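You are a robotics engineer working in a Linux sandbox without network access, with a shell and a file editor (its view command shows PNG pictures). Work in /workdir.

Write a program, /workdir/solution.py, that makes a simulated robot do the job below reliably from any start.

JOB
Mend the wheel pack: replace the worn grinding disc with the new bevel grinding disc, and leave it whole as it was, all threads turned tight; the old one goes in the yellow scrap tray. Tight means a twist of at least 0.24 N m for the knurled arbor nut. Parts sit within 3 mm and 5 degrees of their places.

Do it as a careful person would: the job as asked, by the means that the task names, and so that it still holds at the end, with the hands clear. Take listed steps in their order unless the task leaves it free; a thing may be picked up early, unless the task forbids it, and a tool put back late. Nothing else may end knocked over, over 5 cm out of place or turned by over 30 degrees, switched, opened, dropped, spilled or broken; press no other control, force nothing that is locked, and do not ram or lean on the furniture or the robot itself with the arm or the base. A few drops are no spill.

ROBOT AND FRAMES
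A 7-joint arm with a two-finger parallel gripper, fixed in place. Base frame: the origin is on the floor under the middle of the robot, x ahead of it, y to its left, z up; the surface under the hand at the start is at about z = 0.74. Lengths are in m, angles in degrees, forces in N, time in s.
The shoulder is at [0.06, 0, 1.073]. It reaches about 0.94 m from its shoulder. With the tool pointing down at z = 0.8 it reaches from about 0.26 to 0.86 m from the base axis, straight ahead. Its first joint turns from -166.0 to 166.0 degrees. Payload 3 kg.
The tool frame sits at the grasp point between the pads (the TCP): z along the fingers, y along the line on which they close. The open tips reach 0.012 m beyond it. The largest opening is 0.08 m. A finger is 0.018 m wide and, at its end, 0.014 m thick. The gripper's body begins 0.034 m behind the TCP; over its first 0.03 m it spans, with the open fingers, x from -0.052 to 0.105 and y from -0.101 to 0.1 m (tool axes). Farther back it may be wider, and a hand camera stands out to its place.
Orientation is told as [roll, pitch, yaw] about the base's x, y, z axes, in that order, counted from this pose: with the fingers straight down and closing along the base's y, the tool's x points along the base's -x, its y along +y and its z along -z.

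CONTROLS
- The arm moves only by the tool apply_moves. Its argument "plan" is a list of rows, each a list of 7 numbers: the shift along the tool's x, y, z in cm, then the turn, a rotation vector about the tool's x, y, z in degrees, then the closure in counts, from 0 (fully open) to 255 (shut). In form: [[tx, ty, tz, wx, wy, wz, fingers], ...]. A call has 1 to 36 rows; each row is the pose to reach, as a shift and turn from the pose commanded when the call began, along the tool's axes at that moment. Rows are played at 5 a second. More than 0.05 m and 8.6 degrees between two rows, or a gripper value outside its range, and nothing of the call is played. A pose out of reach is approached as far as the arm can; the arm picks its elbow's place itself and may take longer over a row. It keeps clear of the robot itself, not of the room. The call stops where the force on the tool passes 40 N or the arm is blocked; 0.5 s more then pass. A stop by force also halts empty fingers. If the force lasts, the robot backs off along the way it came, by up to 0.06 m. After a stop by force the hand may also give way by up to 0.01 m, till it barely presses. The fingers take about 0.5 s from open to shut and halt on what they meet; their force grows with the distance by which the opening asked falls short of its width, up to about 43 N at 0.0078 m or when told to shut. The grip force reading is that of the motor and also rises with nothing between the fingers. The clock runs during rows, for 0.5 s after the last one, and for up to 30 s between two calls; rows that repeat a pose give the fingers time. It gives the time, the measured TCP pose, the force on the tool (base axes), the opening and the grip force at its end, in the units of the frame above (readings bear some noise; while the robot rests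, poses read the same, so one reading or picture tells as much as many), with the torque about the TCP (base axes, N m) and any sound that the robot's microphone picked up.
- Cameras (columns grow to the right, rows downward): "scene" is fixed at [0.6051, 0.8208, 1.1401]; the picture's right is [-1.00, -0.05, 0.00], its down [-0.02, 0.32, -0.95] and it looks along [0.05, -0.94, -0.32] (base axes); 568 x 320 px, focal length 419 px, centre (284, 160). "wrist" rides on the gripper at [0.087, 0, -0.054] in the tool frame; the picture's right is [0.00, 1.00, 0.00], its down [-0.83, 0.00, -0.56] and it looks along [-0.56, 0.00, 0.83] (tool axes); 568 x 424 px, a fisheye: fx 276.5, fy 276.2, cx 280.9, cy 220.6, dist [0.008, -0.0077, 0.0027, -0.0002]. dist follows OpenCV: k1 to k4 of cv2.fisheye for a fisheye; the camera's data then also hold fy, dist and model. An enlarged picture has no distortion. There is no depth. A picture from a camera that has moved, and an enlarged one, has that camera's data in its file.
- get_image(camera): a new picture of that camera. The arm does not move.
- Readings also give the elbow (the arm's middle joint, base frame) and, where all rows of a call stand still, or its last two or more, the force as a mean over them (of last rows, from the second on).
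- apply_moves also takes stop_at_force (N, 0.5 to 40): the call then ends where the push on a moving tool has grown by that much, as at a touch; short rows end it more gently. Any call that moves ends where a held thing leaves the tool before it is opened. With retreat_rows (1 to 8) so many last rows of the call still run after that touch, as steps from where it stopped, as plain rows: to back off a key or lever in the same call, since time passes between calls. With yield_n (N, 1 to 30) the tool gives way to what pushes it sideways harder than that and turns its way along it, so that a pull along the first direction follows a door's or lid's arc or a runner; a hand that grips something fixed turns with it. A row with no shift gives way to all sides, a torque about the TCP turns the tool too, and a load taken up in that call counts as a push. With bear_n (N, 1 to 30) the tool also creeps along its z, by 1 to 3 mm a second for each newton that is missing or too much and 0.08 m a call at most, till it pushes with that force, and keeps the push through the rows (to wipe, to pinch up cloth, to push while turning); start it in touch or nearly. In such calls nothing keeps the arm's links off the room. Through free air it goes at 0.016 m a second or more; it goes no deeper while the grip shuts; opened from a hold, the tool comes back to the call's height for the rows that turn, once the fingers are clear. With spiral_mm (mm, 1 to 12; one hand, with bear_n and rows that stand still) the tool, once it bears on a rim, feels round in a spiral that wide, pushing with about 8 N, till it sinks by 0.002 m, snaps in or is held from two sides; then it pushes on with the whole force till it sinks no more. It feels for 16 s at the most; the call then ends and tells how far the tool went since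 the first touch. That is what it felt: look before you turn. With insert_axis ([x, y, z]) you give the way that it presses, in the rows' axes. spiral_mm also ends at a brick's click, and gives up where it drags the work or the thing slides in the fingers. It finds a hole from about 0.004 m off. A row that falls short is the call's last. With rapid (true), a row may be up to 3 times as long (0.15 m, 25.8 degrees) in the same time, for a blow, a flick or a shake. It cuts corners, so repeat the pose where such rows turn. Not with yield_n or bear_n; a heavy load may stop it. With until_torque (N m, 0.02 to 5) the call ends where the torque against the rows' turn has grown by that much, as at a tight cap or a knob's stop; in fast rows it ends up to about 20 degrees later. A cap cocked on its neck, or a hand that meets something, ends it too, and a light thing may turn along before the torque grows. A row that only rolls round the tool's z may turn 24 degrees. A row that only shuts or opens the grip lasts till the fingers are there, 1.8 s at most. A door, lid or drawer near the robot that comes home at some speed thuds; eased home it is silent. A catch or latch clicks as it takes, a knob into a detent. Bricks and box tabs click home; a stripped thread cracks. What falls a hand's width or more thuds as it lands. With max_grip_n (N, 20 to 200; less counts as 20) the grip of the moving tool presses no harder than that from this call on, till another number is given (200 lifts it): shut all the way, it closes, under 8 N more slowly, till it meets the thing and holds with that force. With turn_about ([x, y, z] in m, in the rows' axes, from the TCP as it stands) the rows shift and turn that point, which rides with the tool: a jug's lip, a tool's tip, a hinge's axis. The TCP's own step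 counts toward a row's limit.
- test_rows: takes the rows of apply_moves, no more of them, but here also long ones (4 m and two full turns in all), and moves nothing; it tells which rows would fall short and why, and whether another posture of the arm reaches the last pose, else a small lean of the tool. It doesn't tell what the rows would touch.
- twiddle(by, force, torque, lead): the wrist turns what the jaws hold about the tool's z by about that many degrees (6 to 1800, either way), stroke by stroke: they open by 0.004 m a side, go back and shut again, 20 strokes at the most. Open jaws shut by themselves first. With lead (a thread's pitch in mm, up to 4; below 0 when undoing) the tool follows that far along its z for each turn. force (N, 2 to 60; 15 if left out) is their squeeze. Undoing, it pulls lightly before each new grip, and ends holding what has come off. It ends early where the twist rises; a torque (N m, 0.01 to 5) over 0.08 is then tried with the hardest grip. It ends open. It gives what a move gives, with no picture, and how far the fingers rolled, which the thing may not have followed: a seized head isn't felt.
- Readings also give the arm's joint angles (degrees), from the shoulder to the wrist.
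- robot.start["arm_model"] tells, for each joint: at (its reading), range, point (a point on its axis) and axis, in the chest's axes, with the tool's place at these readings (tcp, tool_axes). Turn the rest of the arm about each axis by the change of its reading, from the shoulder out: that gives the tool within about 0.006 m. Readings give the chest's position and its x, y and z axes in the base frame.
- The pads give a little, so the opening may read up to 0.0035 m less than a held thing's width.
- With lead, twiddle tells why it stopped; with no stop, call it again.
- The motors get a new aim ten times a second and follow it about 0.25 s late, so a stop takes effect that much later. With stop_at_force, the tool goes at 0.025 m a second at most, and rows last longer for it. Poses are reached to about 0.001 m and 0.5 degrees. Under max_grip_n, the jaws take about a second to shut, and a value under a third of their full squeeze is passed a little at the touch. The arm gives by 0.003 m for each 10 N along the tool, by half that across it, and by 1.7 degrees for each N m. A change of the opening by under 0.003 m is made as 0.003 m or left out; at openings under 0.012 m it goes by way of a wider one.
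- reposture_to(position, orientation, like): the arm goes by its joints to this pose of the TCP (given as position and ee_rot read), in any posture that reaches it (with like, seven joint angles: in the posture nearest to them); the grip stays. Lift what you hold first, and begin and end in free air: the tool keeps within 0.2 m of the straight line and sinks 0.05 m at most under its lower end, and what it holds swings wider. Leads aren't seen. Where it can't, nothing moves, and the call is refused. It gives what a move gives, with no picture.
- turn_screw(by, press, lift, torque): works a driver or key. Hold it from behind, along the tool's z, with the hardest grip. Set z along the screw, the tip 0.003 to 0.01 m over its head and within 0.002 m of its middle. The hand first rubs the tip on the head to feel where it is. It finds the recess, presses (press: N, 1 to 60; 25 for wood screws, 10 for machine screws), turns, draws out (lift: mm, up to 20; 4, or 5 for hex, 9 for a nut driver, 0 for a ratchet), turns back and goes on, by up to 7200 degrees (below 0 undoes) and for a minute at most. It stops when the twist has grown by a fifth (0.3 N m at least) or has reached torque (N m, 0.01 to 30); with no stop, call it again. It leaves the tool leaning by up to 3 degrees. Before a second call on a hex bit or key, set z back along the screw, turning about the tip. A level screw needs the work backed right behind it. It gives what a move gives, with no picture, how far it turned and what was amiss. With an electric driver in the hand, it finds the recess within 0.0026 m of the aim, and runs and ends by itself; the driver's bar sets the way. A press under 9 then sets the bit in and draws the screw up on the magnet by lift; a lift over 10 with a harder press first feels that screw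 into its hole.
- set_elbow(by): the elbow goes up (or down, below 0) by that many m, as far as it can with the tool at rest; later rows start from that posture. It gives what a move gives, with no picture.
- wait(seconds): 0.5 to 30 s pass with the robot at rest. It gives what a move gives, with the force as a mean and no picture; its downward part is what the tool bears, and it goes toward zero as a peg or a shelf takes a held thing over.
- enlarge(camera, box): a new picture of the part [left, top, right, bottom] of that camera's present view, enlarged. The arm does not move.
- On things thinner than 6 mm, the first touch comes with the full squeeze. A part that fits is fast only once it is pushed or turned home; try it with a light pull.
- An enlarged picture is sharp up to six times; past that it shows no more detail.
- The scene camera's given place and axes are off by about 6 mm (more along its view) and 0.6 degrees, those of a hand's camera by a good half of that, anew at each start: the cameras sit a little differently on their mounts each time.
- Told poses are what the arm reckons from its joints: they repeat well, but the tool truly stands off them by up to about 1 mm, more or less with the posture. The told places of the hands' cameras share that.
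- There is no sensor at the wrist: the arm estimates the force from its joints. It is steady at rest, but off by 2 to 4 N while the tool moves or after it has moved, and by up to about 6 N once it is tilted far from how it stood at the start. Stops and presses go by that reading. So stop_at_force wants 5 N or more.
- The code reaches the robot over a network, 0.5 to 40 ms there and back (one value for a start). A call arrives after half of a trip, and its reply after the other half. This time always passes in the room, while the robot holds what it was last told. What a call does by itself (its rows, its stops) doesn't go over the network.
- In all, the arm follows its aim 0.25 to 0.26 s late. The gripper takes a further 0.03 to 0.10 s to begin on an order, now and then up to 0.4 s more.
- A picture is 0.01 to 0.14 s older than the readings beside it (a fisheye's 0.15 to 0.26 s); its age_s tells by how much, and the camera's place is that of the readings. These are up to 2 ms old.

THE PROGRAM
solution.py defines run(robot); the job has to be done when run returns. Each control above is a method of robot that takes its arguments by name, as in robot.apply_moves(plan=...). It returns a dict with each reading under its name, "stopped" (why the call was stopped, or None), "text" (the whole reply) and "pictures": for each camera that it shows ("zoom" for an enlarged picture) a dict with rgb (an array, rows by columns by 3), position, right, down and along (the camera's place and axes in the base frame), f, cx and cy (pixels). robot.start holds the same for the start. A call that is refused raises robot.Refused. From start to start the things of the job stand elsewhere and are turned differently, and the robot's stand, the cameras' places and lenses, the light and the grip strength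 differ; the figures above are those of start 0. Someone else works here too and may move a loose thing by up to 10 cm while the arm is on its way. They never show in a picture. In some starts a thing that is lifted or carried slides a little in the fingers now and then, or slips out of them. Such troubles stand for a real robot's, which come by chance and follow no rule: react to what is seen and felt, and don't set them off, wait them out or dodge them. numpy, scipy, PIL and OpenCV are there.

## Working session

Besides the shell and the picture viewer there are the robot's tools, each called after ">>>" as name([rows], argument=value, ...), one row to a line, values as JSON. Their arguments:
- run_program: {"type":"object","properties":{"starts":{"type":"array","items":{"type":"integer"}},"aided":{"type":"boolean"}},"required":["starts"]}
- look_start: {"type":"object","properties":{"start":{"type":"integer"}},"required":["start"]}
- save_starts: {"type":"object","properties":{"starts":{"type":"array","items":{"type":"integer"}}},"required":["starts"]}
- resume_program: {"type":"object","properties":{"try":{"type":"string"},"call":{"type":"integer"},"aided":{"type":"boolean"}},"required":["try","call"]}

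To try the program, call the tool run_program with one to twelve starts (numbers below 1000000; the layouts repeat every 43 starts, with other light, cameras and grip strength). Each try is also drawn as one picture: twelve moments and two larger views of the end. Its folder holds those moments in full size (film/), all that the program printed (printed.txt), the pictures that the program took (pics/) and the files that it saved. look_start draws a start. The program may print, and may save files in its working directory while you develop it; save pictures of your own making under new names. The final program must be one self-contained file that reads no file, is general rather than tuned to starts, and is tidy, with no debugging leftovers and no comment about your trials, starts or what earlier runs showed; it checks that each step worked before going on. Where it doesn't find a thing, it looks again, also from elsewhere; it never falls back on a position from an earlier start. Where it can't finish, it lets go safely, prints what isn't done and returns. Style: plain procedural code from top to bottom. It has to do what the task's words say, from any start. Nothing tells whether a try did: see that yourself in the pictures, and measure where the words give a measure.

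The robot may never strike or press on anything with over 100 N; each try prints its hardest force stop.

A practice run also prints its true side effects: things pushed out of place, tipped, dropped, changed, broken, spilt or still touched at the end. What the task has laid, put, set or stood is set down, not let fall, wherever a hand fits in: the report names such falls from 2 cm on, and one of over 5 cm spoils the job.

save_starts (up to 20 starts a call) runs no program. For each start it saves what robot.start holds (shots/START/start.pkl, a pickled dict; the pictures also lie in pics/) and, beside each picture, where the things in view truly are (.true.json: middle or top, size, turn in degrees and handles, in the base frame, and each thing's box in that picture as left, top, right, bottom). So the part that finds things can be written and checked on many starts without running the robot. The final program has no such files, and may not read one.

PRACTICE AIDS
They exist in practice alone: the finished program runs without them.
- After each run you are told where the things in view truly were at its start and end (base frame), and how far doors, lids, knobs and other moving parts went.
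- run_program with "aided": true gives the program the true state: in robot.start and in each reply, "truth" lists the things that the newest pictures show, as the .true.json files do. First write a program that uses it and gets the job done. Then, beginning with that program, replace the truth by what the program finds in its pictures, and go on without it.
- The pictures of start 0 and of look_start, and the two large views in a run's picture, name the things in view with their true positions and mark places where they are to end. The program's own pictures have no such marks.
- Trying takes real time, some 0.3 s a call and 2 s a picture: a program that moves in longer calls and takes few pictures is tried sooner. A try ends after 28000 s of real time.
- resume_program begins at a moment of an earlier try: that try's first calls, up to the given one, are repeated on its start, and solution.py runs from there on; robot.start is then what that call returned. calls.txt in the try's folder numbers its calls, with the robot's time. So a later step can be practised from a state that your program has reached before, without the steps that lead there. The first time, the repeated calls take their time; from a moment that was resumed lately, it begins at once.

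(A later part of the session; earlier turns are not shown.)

>>> run_program(starts=[119,124,125,126,127,128,129,130,131,132,133,134])

```text
start 119: the program ran to its end; ended at 615 s after 291 calls; force stops 0; side effects: none; picture: runs/051_start119/film.png
truly, at the start (base frame, m): grinding arbor middle [0.517, 0.577, 0.822], turned -49.0 degrees; flat grinding disc middle [0.517, 0.577, 0.804], turned -49.0 degrees; red spacer middle [0.517, 0.577, 0.817], turned -49.0 degrees; conical grinding disc middle [0.517, 0.577, 0.834], turned -49.0 degrees; purple spacer middle [0.517, 0.577, 0.853], turned -49.0 degrees; bevel grinding disc middle [0.608, 0.368, 0.747], turned 60.0 degrees; clamp flange middle [0.517, 0.577, 0.882], turned -49.0 degrees; knurled arbor nut middle [0.517, 0.577, 0.896], turned -49.0 degrees; worn grinding disc middle [0.517, 0.577, 0.869], turned -49.0 degrees; yellow scrap tray top [0.308, 0.746, 0.744], turned -36.0 degrees
truly, at the end (base frame, m): grinding arbor middle [0.516, 0.578, 0.822], turned -53.0 degrees; flat grinding disc middle [0.516, 0.578, 0.804], turned -58.0 degrees; red spacer middle [0.516, 0.578, 0.817], turned -60.0 degrees; conical grinding disc middle [0.517, 0.578, 0.834], turned -62.0 degrees; purple spacer middle [0.517, 0.578, 0.853], turned -63.0 degrees; bevel grinding disc middle [0.516, 0.578, 0.869], turned 62.0 degrees; clamp flange middle [0.517, 0.578, 0.882], turned -59.0 degrees; knurled arbor nut middle [0.516, 0.578, 0.896], turned 62.0 degrees; worn grinding disc middle [0.308, 0.746, 0.751], turned -12.0 degrees; yellow scrap tray top [0.308, 0.746, 0.744], turned -36.0 degrees
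Setback: the nut is not tight yet.
The nut is tight: 0.51 N m.
The wheel pack is mended.
sim time 614.7 calls 291

start 124: the program ran to its end; ended at 760 s after 386 calls; force stops 0; side effects: none; picture: runs/051_start124/film.png
truly, at the start (base frame, m): grinding arbor middle [0.429, 0.51, 0.822], turned -4.0 degrees; flat grinding disc middle [0.429, 0.51, 0.804], turned -4.0 degrees; red spacer middle [0.429, 0.51, 0.817], turned -4.0 degrees; conical grinding disc middle [0.429, 0.51, 0.834], turned -4.0 degrees; purple spacer middle [0.429, 0.51, 0.853], turned -4.0 degrees; bevel grinding disc middle [0.53, 0.389, 0.755], turned -91.0 degrees; clamp flange middle [0.429, 0.51, 0.882], turned -4.0 degrees; knurled arbor nut middle [0.429, 0.51, 0.896], turned -4.0 degrees; worn grinding disc middle [0.429, 0.51, 0.869], turned -4.0 degrees; yellow scrap tray top [0.329, 0.746, 0.744], turned -26.0 degrees
truly, at the end (base frame, m): grinding arbor middle [0.429, 0.51, 0.822], turned -4.0 degrees; flat grinding disc middle [0.43, 0.51, 0.804], turned -12.0 degrees; red spacer middle [0.43, 0.51, 0.817], turned -14.0 degrees; conical grinding disc middle [0.43, 0.51, 0.834], turned -16.0 degrees; purple spacer middle [0.43, 0.51, 0.853], turned -18.0 degrees; bevel grinding disc middle [0.429, 0.51, 0.869], turned 180.0 degrees; clamp flange middle [0.43, 0.51, 0.882], turned -31.0 degrees; knurled arbor nut middle [0.429, 0.51, 0.896], turned -177.0 degrees; worn grinding disc middle [0.326, 0.735, 0.751], turned 11.0 degrees; yellow scrap tray top [0.33, 0.746, 0.744], turned -26.0 degrees
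Setback: the clamp flange is no longer where it was.
Setback: the arbor nut slipped out of the fingers.
Setback: the arbor nut sat askew in the fingers.
The nut is tight: 0.45 N m.
The wheel pack is mended.
sim time 759.7 calls 386

start 125: the program ran to its end; ended at 608 s after 292 calls; force stops 0; side effects: none; picture: runs/051_start125/film.png
truly, at the start (base frame, m): grinding arbor middle [0.543, 0.498, 0.822], turned -44.0 degrees; flat grinding disc middle [0.543, 0.498, 0.804], turned -44.0 degrees; red spacer middle [0.543, 0.498, 0.817], turned -44.0 degrees; conical grinding disc middle [0.543, 0.498, 0.834], turned -44.0 degrees; purple spacer middle [0.543, 0.498, 0.853], turned -44.0 degrees; bevel grinding disc middle [0.657, 0.353, 0.755], turned 63.0 degrees; clamp flange middle [0.543, 0.498, 0.882], turned -44.0 degrees; knurled arbor nut middle [0.543, 0.498, 0.896], turned -44.0 degrees; worn grinding disc middle [0.543, 0.498, 0.869], turned -44.0 degrees; yellow scrap tray top [0.383, 0.656, 0.744], turned -40.0 degrees; scrap tray middle [0.383, 0.656, 0.754], turned -40.0 degrees
truly, at the end (base frame, m): grinding arbor middle [0.543, 0.498, 0.822], turned -44.0 degrees; flat grinding disc middle [0.543, 0.498, 0.804], turned -54.0 degrees; red spacer middle [0.543, 0.498, 0.817], turned -57.0 degrees; conical grinding disc middle [0.543, 0.498, 0.834], turned -60.0 degrees; purple spacer middle [0.543, 0.498, 0.853], turned -63.0 degrees; bevel grinding disc middle [0.544, 0.498, 0.869], turned 84.0 degrees; clamp flange middle [0.544, 0.498, 0.882], turned -67.0 degrees; knurled arbor nut middle [0.543, 0.498, 0.896], turned 59.0 degrees; worn grinding disc middle [0.384, 0.655, 0.751], turned -9.0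 degrees; yellow scrap tray top [0.383, 0.656, 0.744], turned -40.0 degrees; peg board middle [0.67, 0.323, 0.752], turned -29.0 degrees; blue sealing cap middle [0.652, 0.546, 0.758], turned -55.0 degrees
The nut is tight: 0.47 N m.
The wheel pack is mended.
sim time 608.1 calls 292

start 126: the program ran to its end; ended at 601 s after 286 calls; force stops 0; side effects: none; picture: runs/051_start126/film.png
truly, at the start (base frame, m): grinding arbor middle [0.535, 0.557, 0.822], turned -78.0 degrees; blue spacer middle [0.535, 0.557, 0.792], turned -78.0 degrees; flat grinding disc middle [0.535, 0.557, 0.804], turned -78.0 degrees; red spacer middle [0.535, 0.557, 0.817], turned -78.0 degrees; conical grinding disc middle [0.535, 0.557, 0.834], turned -78.0 degrees; purple spacer middle [0.535, 0.557, 0.853], turned -78.0 degrees; bevel grinding disc middle [0.654, 0.42, 0.751], turned -98.0 degrees; clamp flange middle [0.535, 0.557, 0.882], turned -78.0 degrees; knurled arbor nut middle [0.535, 0.557, 0.896], turned -78.0 degrees; worn grinding disc middle [0.535, 0.557, 0.869], turned -78.0 degrees; yellow scrap tray top [0.47, 0.749, 0.744], turned -37.0 degrees
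truly, at the end (base frame, m): grinding arbor middle [0.535, 0.557, 0.822], turned -79.0 degrees; blue spacer middle [0.535, 0.557, 0.792], turned -82.0 degrees; flat grinding disc middle [0.535, 0.557, 0.804], turned -84.0 degrees; red spacer middle [0.535, 0.557, 0.817], turned -86.0 degrees; conical grinding disc middle [0.535, 0.557, 0.834], turned -88.0 degrees; purple spacer middle [0.535, 0.557, 0.853], turned -90.0 degrees; bevel grinding disc middle [0.535, 0.557, 0.869], turned -98.0 degrees; clamp flange middle [0.535, 0.557, 0.882], turned -93.0 degrees; knurled arbor nut middle [0.535, 0.557, 0.896], turned 36.0 degrees; worn grinding disc middle [0.465, 0.736, 0.751], turned -67.0 degrees; yellow scrap tray top [0.47, 0.749, 0.744], turned -37.0 degrees
Setback: the nut is not tight yet.
The nut is tight: 0.33 N m.
The wheel pack is mended.
sim time 600.9 calls 286

start 127: the program ran to its end; ended at 620 s after 287 calls; force stops 0; side effects: none; picture: runs/051_start127/film.png
truly, at the start (base frame, m): grinding arbor middle [0.59, 0.566, 0.822], turned -27.0 degrees; flat grinding disc middle [0.59, 0.566, 0.804], turned -27.0 degrees; red spacer middle [0.59, 0.566, 0.817], turned -27.0 degrees; conical grinding disc middle [0.59, 0.566, 0.834], turned -27.0 degrees; purple spacer middle [0.59, 0.566, 0.853], turned -27.0 degrees; bevel grinding disc middle [0.754, 0.288, 0.752], turned 68.0 degrees; clamp flange middle [0.59, 0.566, 0.882], turned -27.0 degrees; knurled arbor nut middle [0.59, 0.566, 0.896], turned -27.0 degrees; worn grinding disc middle [0.59, 0.566, 0.869], turned -27.0 degrees; yellow scrap tray top [0.455, 0.797, 0.744], turned -24.0 degrees
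truly, at the end (base frame, m): grinding arbor middle [0.59, 0.566, 0.822], turned -28.0 degrees; flat grinding disc middle [0.59, 0.566, 0.804], turned -34.0 degrees; red spacer middle [0.59, 0.566, 0.817], turned -35.0 degrees; conical grinding disc middle [0.59, 0.566, 0.834], turned -37.0 degrees; purple spacer middle [0.59, 0.566, 0.853], turned -39.0 degrees; bevel grinding disc middle [0.59, 0.566, 0.869], turned 78.0 degrees; clamp flange middle [0.59, 0.566, 0.882], turned -42.0 degrees; knurled arbor nut middle [0.59, 0.566, 0.896], turned 80.0 degrees; worn grinding disc middle [0.448, 0.779, 0.751], turned -12.0 degrees; yellow scrap tray top [0.455, 0.797, 0.744], turned -24.0 degrees
Setback: the nut is not tight yet.
The nut is tight: 0.52 N m.
The wheel pack is mended.
sim time 620.2 calls 287

start 128: the program ran to its end; ended at 579 s after 257 calls; force stops 0; side effects: none; picture: runs/051_start128/film.png
truly, at the start (base frame, m): grinding arbor middle [0.527, 0.594, 0.822], turned -50.0 degrees; flat grinding disc middle [0.527, 0.594, 0.804], turned -50.0 degrees; red spacer middle [0.527, 0.594, 0.817], turned -50.0 degrees; conical grinding disc middle [0.527, 0.594, 0.834], turned -50.0 degrees; purple spacer middle [0.527, 0.594, 0.853], turned -50.0 degrees; bevel grinding disc middle [0.453, 0.495, 0.747], turned -76.0 degrees; clamp flange middle [0.527, 0.594, 0.882], turned -50.0 degrees; knurled arbor nut middle [0.527, 0.594, 0.896], turned -50.0 degrees; worn grinding disc middle [0.527, 0.594, 0.869], turned -50.0 degrees; yellow scrap tray top [0.322, 0.706, 0.744], turned -60.0 degrees
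truly, at the end (base frame, m): grinding arbor middle [0.527, 0.594, 0.822], turned -51.0 degrees; flat grinding disc middle [0.527, 0.594, 0.804], turned -55.0 degrees; red spacer middle [0.527, 0.594, 0.817], turned -56.0 degrees; conical grinding disc middle [0.527, 0.594, 0.834], turned -58.0 degrees; purple spacer middle [0.527, 0.594, 0.853], turned -59.0 degrees; bevel grinding disc middle [0.527, 0.594, 0.869], turned -86.0 degrees; clamp flange middle [0.527, 0.594, 0.882], turned -61.0 degrees; knurled arbor nut middle [0.527, 0.594, 0.896], turned 69.0 degrees; worn grinding disc middle [0.321, 0.704, 0.751], turned -35.0 degrees; yellow scrap tray top [0.322, 0.706, 0.744], turned -60.0 degrees; scrap tray middle [0.322, 0.706, 0.754], turned -60.0 degrees; blue sealing cap middle [0.652, 0.617, 0.758], turned -55.0 degrees
The nut is tight: 0.58 N m.
The wheel pack is mended.
sim time 578.5 calls 257

start 129: the program ran to its end; ended at 460 s after 190 calls; force stops 0; side effects: none; picture: runs/051_start129/film.png
truly, at the start (base frame, m): grinding arbor middle [0.619, 0.014, 0.822], turned -79.0 degrees; flat grinding disc middle [0.619, 0.014, 0.804], turned -79.0 degrees; red spacer middle [0.619, 0.014, 0.817], turned -79.0 degrees; conical grinding disc middle [0.619, 0.014, 0.834], turned -79.0 degrees; purple spacer middle [0.619, 0.014, 0.853], turned -79.0 degrees; bevel grinding disc middle [0.755, -0.248, 0.759], turned 98.0 degrees; clamp flange middle [0.619, 0.014, 0.882], turned -79.0 degrees; knurled arbor nut middle [0.619, 0.014, 0.896], turned -79.0 degrees; worn grinding disc middle [0.619, 0.014, 0.869], turned -79.0 degrees; yellow scrap tray top [0.613, 0.194, 0.744], turned -117.0 degrees; scrap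 tray middle [0.613, 0.194, 0.754], turned -117.0 degrees
truly, at the end (base frame, m): grinding arbor middle [0.619, 0.014, 0.822], turned -79.0 degrees; flat grinding disc middle [0.619, 0.014, 0.804], turned -79.0 degrees; red spacer middle [0.619, 0.014, 0.817], turned -79.0 degrees; conical grinding disc middle [0.619, 0.014, 0.834], turned -79.0 degrees; purple spacer middle [0.619, 0.014, 0.853], turned -79.0 degrees; bevel grinding disc middle [0.755, -0.248, 0.759], turned 98.0 degrees; clamp flange middle [0.537, 0.004, 0.758], turned 4.0 degrees; knurled arbor nut middle [0.477, 0.004, 0.748], turned -115.0 degrees; worn grinding disc middle [0.619, 0.014, 0.869], turned -79.0 degrees; yellow scrap tray top [0.613, 0.194, 0.744], turned -117.0 degrees; scrap tray middle [0.613, 0.194, 0.754], turned -117.0 degrees; blue sealing cap middle [0.847, -0.025, 0.758], turned -100.0 degrees; peg board middle [0.737, -0.248, 0.752], turned -115.0 degrees
Setback: the clamp flange slipped out of the fingers.
Setback: the hand has no room or reach at the clamp flange's place.
Setback: the hand has no room or reach at the clamp flange's place.
Setback: the hand has no room or reach at the clamp flange's place.
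Setback: the hand has no room or reach at the clamp flange's place.
Setback: the hand has no room or reach at the clamp flange's place.
Setback: the hand has no room or reach at the clamp flange's place.
Not done: take the flange off; put the worn disc in the scrap tray; fit the new disc; put the flange back; screw the nut on; tighten the nut; check the result.
sim time 459.7 calls 190

start 130: the program ran to its end; ended at 608 s after 284 calls; force stops 0; side effects: none; picture: runs/051_start130/film.png
truly, at the start (base frame, m): grinding arbor middle [0.54, 0.603, 0.822], turned -59.0 degrees; flat grinding disc middle [0.54, 0.603, 0.804], turned -59.0 degrees; red spacer middle [0.54, 0.603, 0.817], turned -59.0 degrees; conical grinding disc middle [0.54, 0.603, 0.834], turned -59.0 degrees; purple spacer middle [0.54, 0.603, 0.853], turned -59.0 degrees; bevel grinding disc middle [0.576, 0.369, 0.753], turned 164.0 degrees; clamp flange middle [0.54, 0.603, 0.882], turned -59.0 degrees; knurled arbor nut middle [0.54, 0.603, 0.896], turned -59.0 degrees; worn grinding disc middle [0.54, 0.603, 0.869], turned -59.0 degrees; yellow scrap tray top [0.348, 0.688, 0.744], turned -15.0 degrees
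truly, at the end (base frame, m): grinding arbor middle [0.54, 0.603, 0.822], turned -59.0 degrees; flat grinding disc middle [0.54, 0.603, 0.804], turned -63.0 degrees; red spacer middle [0.54, 0.603, 0.817], turned -64.0 degrees; conical grinding disc middle [0.54, 0.603, 0.834], turned -65.0 degrees; purple spacer middle [0.54, 0.603, 0.853], turned -67.0 degrees; bevel grinding disc middle [0.54, 0.603, 0.869], turned 169.0 degrees; clamp flange middle [0.54, 0.603, 0.882], turned -68.0 degrees; knurled arbor nut middle [0.54, 0.603, 0.896], turned 72.0 degrees; worn grinding disc middle [0.35, 0.689, 0.751], turned -66.0 degrees; yellow scrap tray top [0.348, 0.688, 0.744], turned -15.0 degrees; scrap tray middle [0.348, 0.688, 0.754], turned -15.0 degrees; peg board middle [0.663, 0.411, 0.752], turned -46.0 degrees; blue sealing cap middle [0.687, 0.581, 0.758], turned -55.0 degrees
Setback: the arbor nut slipped out of the fingers.
The nut is tight: 0.44 N m.
The wheel pack is mended.
sim time 607.8 calls 284

start 131: the program ran to its end; ended at 621 s after 306 calls; force stops 0; side effects: none; picture: runs/051_start131/film.png
truly, at the start (base frame, m): grinding arbor middle [0.492, 0.612, 0.822], turned -64.0 degrees; flat grinding disc middle [0.492, 0.612, 0.804], turned -64.0 degrees; red spacer middle [0.492, 0.612, 0.817], turned -64.0 degrees; conical grinding disc middle [0.492, 0.612, 0.834], turned -64.0 degrees; purple spacer middle [0.492, 0.612, 0.853], turned -64.0 degrees; bevel grinding disc middle [0.411, 0.391, 0.747], turned -136.0 degrees; clamp flange middle [0.492, 0.612, 0.882], turned -64.0 degrees; knurled arbor nut middle [0.492, 0.612, 0.896], turned -64.0 degrees; worn grinding disc middle [0.492, 0.612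, 0.869], turned -64.0 degrees; yellow scrap tray top [0.273, 0.477, 0.744], turned -48.0 degrees; scrap tray middle [0.273, 0.477, 0.754], turned -48.0 degrees
truly, at the end (base frame, m): grinding arbor middle [0.492, 0.612, 0.822], turned -64.0 degrees; flat grinding disc middle [0.492, 0.612, 0.804], turned -73.0 degrees; red spacer middle [0.492, 0.612, 0.817], turned -76.0 degrees; conical grinding disc middle [0.492, 0.612, 0.834], turned -79.0 degrees; purple spacer middle [0.492, 0.612, 0.853], turned -82.0 degrees; bevel grinding disc middle [0.492, 0.612, 0.869], turned -150.0 degrees; clamp flange middle [0.492, 0.612, 0.882], turned -87.0 degrees; knurled arbor nut middle [0.492, 0.612, 0.896], turned 40.0 degrees; worn grinding disc middle [0.275, 0.477, 0.751], turned -37.0 degrees; yellow scrap tray top [0.273, 0.477, 0.744], turned -48.0 degrees; scrap tray middle [0.273, 0.477, 0.754], turned -48.0 degrees; blue sealing cap middle [0.581, 0.546, 0.758], turned -55.0 degrees; peg board middle [0.638, 0.335, 0.752], turned -45.0 degrees
Setback: the nut is not tight yet.
The nut is tight: 0.46 N m.
The wheel pack is mended.
sim time 621.2 calls 306

start 132: the program ran to its end; ended at 612 s after 282 calls; force stops 0; side effects: none; picture: runs/051_start132/film.png
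truly, at the start (base frame, m): grinding arbor middle [0.454, 0.459, 0.822], turned -65.0 degrees; flat grinding disc middle [0.454, 0.459, 0.804], turned -65.0 degrees; red spacer middle [0.454, 0.459, 0.817], turned -65.0 degrees; conical grinding disc middle [0.454, 0.459, 0.834], turned -65.0 degrees; purple spacer middle [0.454, 0.459, 0.853], turned -65.0 degrees; bevel grinding disc middle [0.696, 0.308, 0.761], turned -140.0 degrees; clamp flange middle [0.454, 0.459, 0.882], turned -65.0 degrees; knurled arbor nut middle [0.454, 0.459, 0.896], turned -65.0 degrees; worn grinding disc middle [0.454, 0.459, 0.869], turned -65.0 degrees; yellow scrap tray top [0.405, 0.67, 0.744], turned -68.0 degrees
truly, at the end (base frame, m): grinding arbor middle [0.454, 0.459, 0.822], turned -65.0 degrees; flat grinding disc middle [0.454, 0.459, 0.804], turned -69.0 degrees; red spacer middle [0.454, 0.459, 0.817], turned -71.0 degrees; conical grinding disc middle [0.454, 0.459, 0.834], turned -72.0 degrees; purple spacer middle [0.454, 0.459, 0.853], turned -74.0 degrees; bevel grinding disc middle [0.454, 0.459, 0.869], turned -128.0 degrees; clamp flange middle [0.454, 0.459, 0.882], turned -47.0 degrees; knurled arbor nut middle [0.454, 0.459, 0.896], turned 37.0 degrees; worn grinding disc middle [0.405, 0.668, 0.751], turned -58.0 degrees; yellow scrap tray top [0.405, 0.67, 0.744], turned -68.0 degrees
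Setback: the fingers did not close on the clamp flange.
The nut is tight: 0.55 N m.
The wheel pack is mended.
sim time 611.7 calls 282

start 133: the program ran to its end; ended at 658 s after 292 calls; force stops 0; side effects: none; picture: runs/051_start133/film.png
truly, at the start (base frame, m): grinding arbor middle [0.44, 0.56, 0.822], turned -67.0 degrees; flat grinding disc middle [0.44, 0.56, 0.804], turned -67.0 degrees; red spacer middle [0.44, 0.56, 0.817], turned -67.0 degrees; conical grinding disc middle [0.44, 0.56, 0.834], turned -67.0 degrees; purple spacer middle [0.44, 0.56, 0.853], turned -67.0 degrees; bevel grinding disc middle [0.566, 0.391, 0.757], turned 103.0 degrees; clamp flange middle [0.44, 0.56, 0.882], turned -67.0 degrees; knurled arbor nut middle [0.44, 0.56, 0.896], turned -67.0 degrees; worn grinding disc middle [0.44, 0.56, 0.869], turned -67.0 degrees; yellow scrap tray top [0.269, 0.741, 0.744], turned -20.0 degrees; peg board middle [0.65, 0.417, 0.752], turned -37.0 degrees
truly, at the end (base frame, m): grinding arbor middle [0.44, 0.56, 0.822], turned -66.0 degrees; flat grinding disc middle [0.44, 0.56, 0.804], turned -72.0 degrees; red spacer middle [0.44, 0.56, 0.817], turned -73.0 degrees; conical grinding disc middle [0.44, 0.56, 0.834], turned -75.0 degrees; purple spacer middle [0.44, 0.56, 0.853], turned -77.0 degrees; bevel grinding disc middle [0.441, 0.56, 0.869], turned 167.0 degrees; clamp flange middle [0.44, 0.56, 0.882], turned -85.0 degrees; knurled arbor nut middle [0.44, 0.56, 0.896], turned -97.0 degrees; worn grinding disc middle [0.269, 0.741, 0.751], turned -19.0 degrees; yellow scrap tray top [0.269, 0.741, 0.744], turned -20.0 degrees
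Setback: the arbor nut slipped out of the fingers.
The nut is tight: 0.53 N m.
The wheel pack is mended.
sim time 658.0 calls 292

start 134: the program ran to its end; ended at 602 s after 276 calls; force stops 0; side effects: none; picture: runs/051_start134/film.png
truly, at the start (base frame, m): grinding arbor middle [0.396, 0.671, 0.822], turned 24.0 degrees; flat grinding disc middle [0.396, 0.671, 0.804], turned 24.0 degrees; red spacer middle [0.396, 0.671, 0.817], turned 24.0 degrees; conical grinding disc middle [0.396, 0.671, 0.834], turned 24.0 degrees; purple spacer middle [0.396, 0.671, 0.853], turned 24.0 degrees; bevel grinding disc middle [0.403, 0.481, 0.747], turned 135.0 degrees; clamp flange middle [0.396, 0.671, 0.882], turned 24.0 degrees; knurled arbor nut middle [0.396, 0.671, 0.896], turned 24.0 degrees; worn grinding disc middle [0.396, 0.671, 0.869], turned 24.0 degrees; yellow scrap tray top [0.239, 0.758, 0.744], turned -40.0 degrees
truly, at the end (base frame, m): grinding arbor middle [0.396, 0.671, 0.822], turned 24.0 degrees; flat grinding disc middle [0.396, 0.671, 0.804], turned 19.0 degrees; red spacer middle [0.396, 0.671, 0.817], turned 18.0 degrees; conical grinding disc middle [0.396, 0.671, 0.834], turned 16.0 degrees; purple spacer middle [0.396, 0.671, 0.853], turned 15.0 degrees; bevel grinding disc middle [0.396, 0.671, 0.869], turned 133.0 degrees; clamp flange middle [0.397, 0.671, 0.882], turned 6.0 degrees; knurled arbor nut middle [0.396, 0.671, 0.896], turned 142.0 degrees; worn grinding disc middle [0.24, 0.758, 0.751], turned 44.0 degrees; yellow scrap tray top [0.239, 0.758, 0.744], turned -40.0 degrees; blue sealing cap middle [0.546, 0.652, 0.758], turned -55.0 degrees; scrap tray middle [0.239, 0.758,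 0.754], turned -40.0 degrees
Setback: the clamp flange slipped out of the fingers.
The nut is tight: 0.42 N m.
The wheel pack is mended.
sim time 602.4 calls 276
```

```bash
cd /workdir && ls && wc -l src/*.py && cat runs/051_start129/log.txt | tail -80
```

```text
build.py
dev.py
e1.py
e2.py
ed.py
lg.py
lg2.py
lg3.py
lib0.py
lint.py
m.py
mont.py
nutset.pkl
old
pics
runs
shots
sl.py
solution.py
src
start0
t1.py
t10.py
t11.py
t12.py
t13.py
t14.py
t15.py
t16.py
t17.py
t18.py
t19.py
t2.py
t20.py
t21.py
t22.py
t23.py
t24.py
t25.py
t26.py
t27.py
t28.py
t29.py
t3.py
t30.py
t31.py
t32.py
t33.py
t34.py
t35.py
t4.py
t5.py
t6.py
t7.py
t8.py
t9.py
tab.py
tt.py
u.py
v
x1.py
x2.py
x3.py
x4.py
x5.py
x6.py
x7.py
x8.py
xl.sh
   70 src/a_head.py
  174 src/b_move.py
  284 src/c_vis.py
  125 src/d_map.py
  247 src/e_plan.py
  245 src/f_find.py
  340 src/g_job.py
   64 src/z_dev.py
 1549 total
    140 t386 mv1 g98  [0.5349, 0.0114, 0.945] [0.0, 0.2, 1.3] F [-0.6, 1.6, -1.0] Tz 0.03 o 0.049 j [-20, -1, 21, 141, 1, 41, 0] e0.00  
STEP lay_aside ['clamp flange'] call 140
STEP pick_up ['clamp flange'] call 140
    141 t386 mv1 g100  [0.5349, 0.0114, 0.945] [0.0, 0.2, 1.3] F [-0.6, 1.5, -1.0] Tz 0.02 o 0.049 j [-20, -1, 21, 141, 1, 41, 0] e0.00  
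    143 get_image wrist 
  > likely_spots [[0.543, -0.005, 0.754], [0.473, 0.001, 0.754], [0.603, 0.019, 0.754], [0.803, 0.043, 0.754]] 0.1s
    145 enlarge wrist [211, 109, 303, 201]
  > locate ('clamp flange', [0.5342, -0.0013, 0.7674], 'tilt 89.2 share 0.82', 'tint', True) 1.3s
  > sight [0.08, -1.0, -0.01] 1.4s
  > match_sides (0.161, [[0.7345, -0.2453], 66.0, 0.3585]) 0.5s
PRINT Setback: the hand has no room or reach at the clamp flange's place.
STEP back_off [] call 145
    146 t391 mv1 g98  [0.5349, 0.0114, 0.945] [0.0, 0.2, 1.3] F [-0.6, 1.6, -0.9] Tz 0.02 o 0.049 j [-20, -1, 21, 141, 1, 41, 0] e0.00  
    147 t392 mv1 g98  [0.5349, 0.0114, 0.945] [0.0, 0.2, 1.3] F [-0.6, 1.6, -0.9] Tz 0.01 o 0.049 j [-20, -1, 21, 141, 1, 41, 0] e0.00  
STEP lay_aside ['clamp flange'] call 147
STEP pick_up ['clamp flange'] call 147
    148 t393 mv1 g100  [0.5349, 0.0114, 0.945] [0.0, 0.2, 1.3] F [-0.6, 1.6, -1.0] Tz 0.03 o 0.049 j [-20, -1, 21, 141, 1, 41, 0] e0.00  
    150 get_image wrist 
  > likely_spots [[0.543, -0.005, 0.754], [0.473, 0.001, 0.754], [0.603, 0.015, 0.754], [0.803, 0.043, 0.754]] 0.1s
    152 enlarge wrist [211, 109, 303, 201]
  > locate ('clamp flange', [0.5341, -0.0013, 0.7674], 'tilt 89.3 share 0.77', 'tint', True) 4.8s
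  > sight [0.08, -1.0, -0.01] 4.8s
  > match_sides (0.161, [[0.7345, -0.2453], 66.0, 0.3584]) 0.5s
PRINT Setback: the hand has no room or reach at the clamp flange's place.
STEP back_off [] call 152
    153 t401 mv1 g98  [0.5349, 0.0114, 0.945] [0.0, 0.2, 1.3] F [-0.6, 1.6, -0.9] Tz 0.03 o 0.049 j [-20, -1, 21, 141, 1, 41, 0] e0.00  
    154 t402 mv1 g98  [0.5349, 0.0114, 0.945] [0.0, 0.2, 1.3] F [-0.5, 1.6, -0.9] Tz 0.03 o 0.049 j [-20, -1, 21, 141, 1, 41, 0] e0.00  
STEP lay_aside ['clamp flange'] call 154
STEP pick_up ['clamp flange'] call 154
    155 t403 mv1 g100  [0.5349, 0.0114, 0.945] [0.0, 0.2, 1.3] F [-0.6, 1.6, -1.0] Tz 0.03 o 0.049 j [-20, -1, 21, 141, 1, 41, 0] e0.00  
    157 get_image wrist 
  > likely_spots [[0.543, -0.005, 0.754], [0.473, 0.001, 0.754], [0.603, 0.015, 0.754], [0.803, 0.043, 0.754]] 0.1s
    159 enlarge wrist [211, 109, 303, 201]
  > locate ('clamp flange', [0.5341, -0.0013, 0.7673], 'tilt 89.1 share 0.78', 'tint', True) 4.6s
  > sight [0.08, -1.0, -0.02] 4.7s
  > match_sides (0.161, [[0.7344, -0.2453], 66.0, 0.358]) 0.6s
PRINT Setback: the hand has no room or reach at the clamp flange's place.
STEP back_off [] call 159
    160 t411 mv1 g98  [0.5349, 0.0114, 0.945] [0.0, 0.2, 1.3] F [-0.5, 1.4, -0.8] Tz 0.03 o 0.049 j [-20, -1, 21, 141, 1, 41, 0] e0.00  
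    161 t412 mv1 g98  [0.5349, 0.0114, 0.945] [0.0, 0.2, 1.3] F [-0.6, 1.4, -0.8] Tz 0.03 o 0.049 j [-20, -1, 21, 141, 1, 41, 0] e0.00  
STEP lay_aside ['clamp flange'] call 161
STEP pick_up ['clamp flange'] call 161
    162 t412 mv1 g100  [0.5349, 0.0114, 0.945] [0.0, 0.2, 1.3] F [-0.6, 1.4, -0.8] Tz 0.03 o 0.049 j [-20, -1, 21, 141, 1, 41, 0] e0.00  
    164 get_image wrist 
  > likely_spots [[0.543, -0.005, 0.754], [0.473, 0.001, 0.754], [0.603, 0.015, 0.754], [0.803, 0.043, 0.754]] 0.1s
    166 enlarge wrist [211, 109, 303, 201]
  > locate ('clamp flange', [0.5342, -0.0014, 0.7677], 'tilt 89.5 share 0.72', 'tint', True) 4.6s
  > sight [0.08, -1.0, -0.01] 4.7s
    168 enlarge wrist [215, 30, 313, 128]
  > locate ('clamp flange', [0.4783, 0.0029, 0.7283], 'tilt 1.0 share 0.45', 'tint', True) 4.5s
  > sight none 4.5s
    170 enlarge wrist [235, 168, 319, 252]
  > locate ('clamp flange', [0.5935, 0.0153, 0.7698], 'tilt 30.1 share 0.37', 'tint', True) 4.8s
  > sight none 4.9s
    172 enlarge wrist [257, 287, 329, 359]
  > locate ('clamp flange', [0.8044, 0.0297, 0.7737], 'tilt 89.7 share 0.79', 'tint', True) 0.3s
  > sight [0.01, -1.0, 0.0] 0.3s
    173 t434 mv7 g100  [0.8041, 0.0297, 0.9451] [-0.2, 0.3, 2.2] F [-1.9, 0.3, -1.5] Tz -0.18 o 0.049 j [-10, 45, 19, 73, -14, 65, 7] e-0.03  
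    175 get_image wrist 
    177 enlarge wrist [223, 108, 315, 200]
  > locate ('clamp flange', [0.8143, 0.0061, 0.7651], 'tilt 92.9 share 0.04', 'tint', True) 5.0s
  > sight none 5.1s
    178 t444 mv10 g100  [0.4395, 0.0077, 1.0587] [0.2, -0.2, 1.6] F [0.5, 0.6, 0.3] Tz -0.06 o 0.049 j [-19, -31, 19, 149, 12, 60, -10] e0.06  
    179 t445 set_elbow {'by': 0.3} [0.44, 0.0076, 1.0591] [0.1, -0.2, 1.5] F [0.0, 0.7, 0.5] o 0.049 j [0, -29, 1, 150, 1, 59, -1] e0.00 None None
    181 get_image wrist 
  > likely_spots [[0.543, -0.003, 0.754], [0.469, 0.003, 0.754], [0.603, 0.015, 0.754], [0.773, 0.029, 0.754]] 0.1s
    183 enlarge wrist [231, 151, 303, 223]
  > locate ('clamp flange', [0.5295, -0.0012, 0.7737], 'tilt 89.3 share 0.77', 'tint', True) 4.9s
  > sight [0.08, -1.0, -0.01] 5.0s
    184 t454 mv4 g100  [0.5281, 0.0099, 0.944] [0.1, 0.0, 1.5] F [-0.3, 1.5, 0.7] Tz -0.04 o 0.049 j [0, -2, 1, 142, 0, 40, -1] e0.00  
    186 get_image wrist 
    188 enlarge wrist [223, 109, 315, 201]
  > locate ('clamp flange', [0.5382, -0.0012, 0.7617], 'tilt 92.5 share 0.83', 'tint', True) 1.3s
  > sight [0.04, -1.0, 0.04] 1.4s
  > match_sides (0.161, [[0.7345, -0.2454], 66.0, 0.352]) 0.6s
PRINT Setback: the hand has no room or reach at the clamp flange's place.
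STEP back_off [] call 188
    189 t459 mv1 g98  [0.5281, 0.01, 0.9444] [0.1, -0.1, 1.5] F [0.0, 1.7, 0.6] Tz -0.07 o 0.049 j [0, -2, 1, 142, 0, 40, -1] e0.00  
    190 t460 mv1 g98  [0.5281, 0.01, 0.9444] [0.1, -0.1, 1.5] F [0.0, 1.6, 0.7] Tz -0.06 o 0.049 j [0, -2, 1, 142, 0, 40, -1] e0.00  
PRINT Not done: take the flange off; put the worn disc in the scrap tray; fit the new disc; put the flange back; screw the nut on; tighten the nut; check the result.
```

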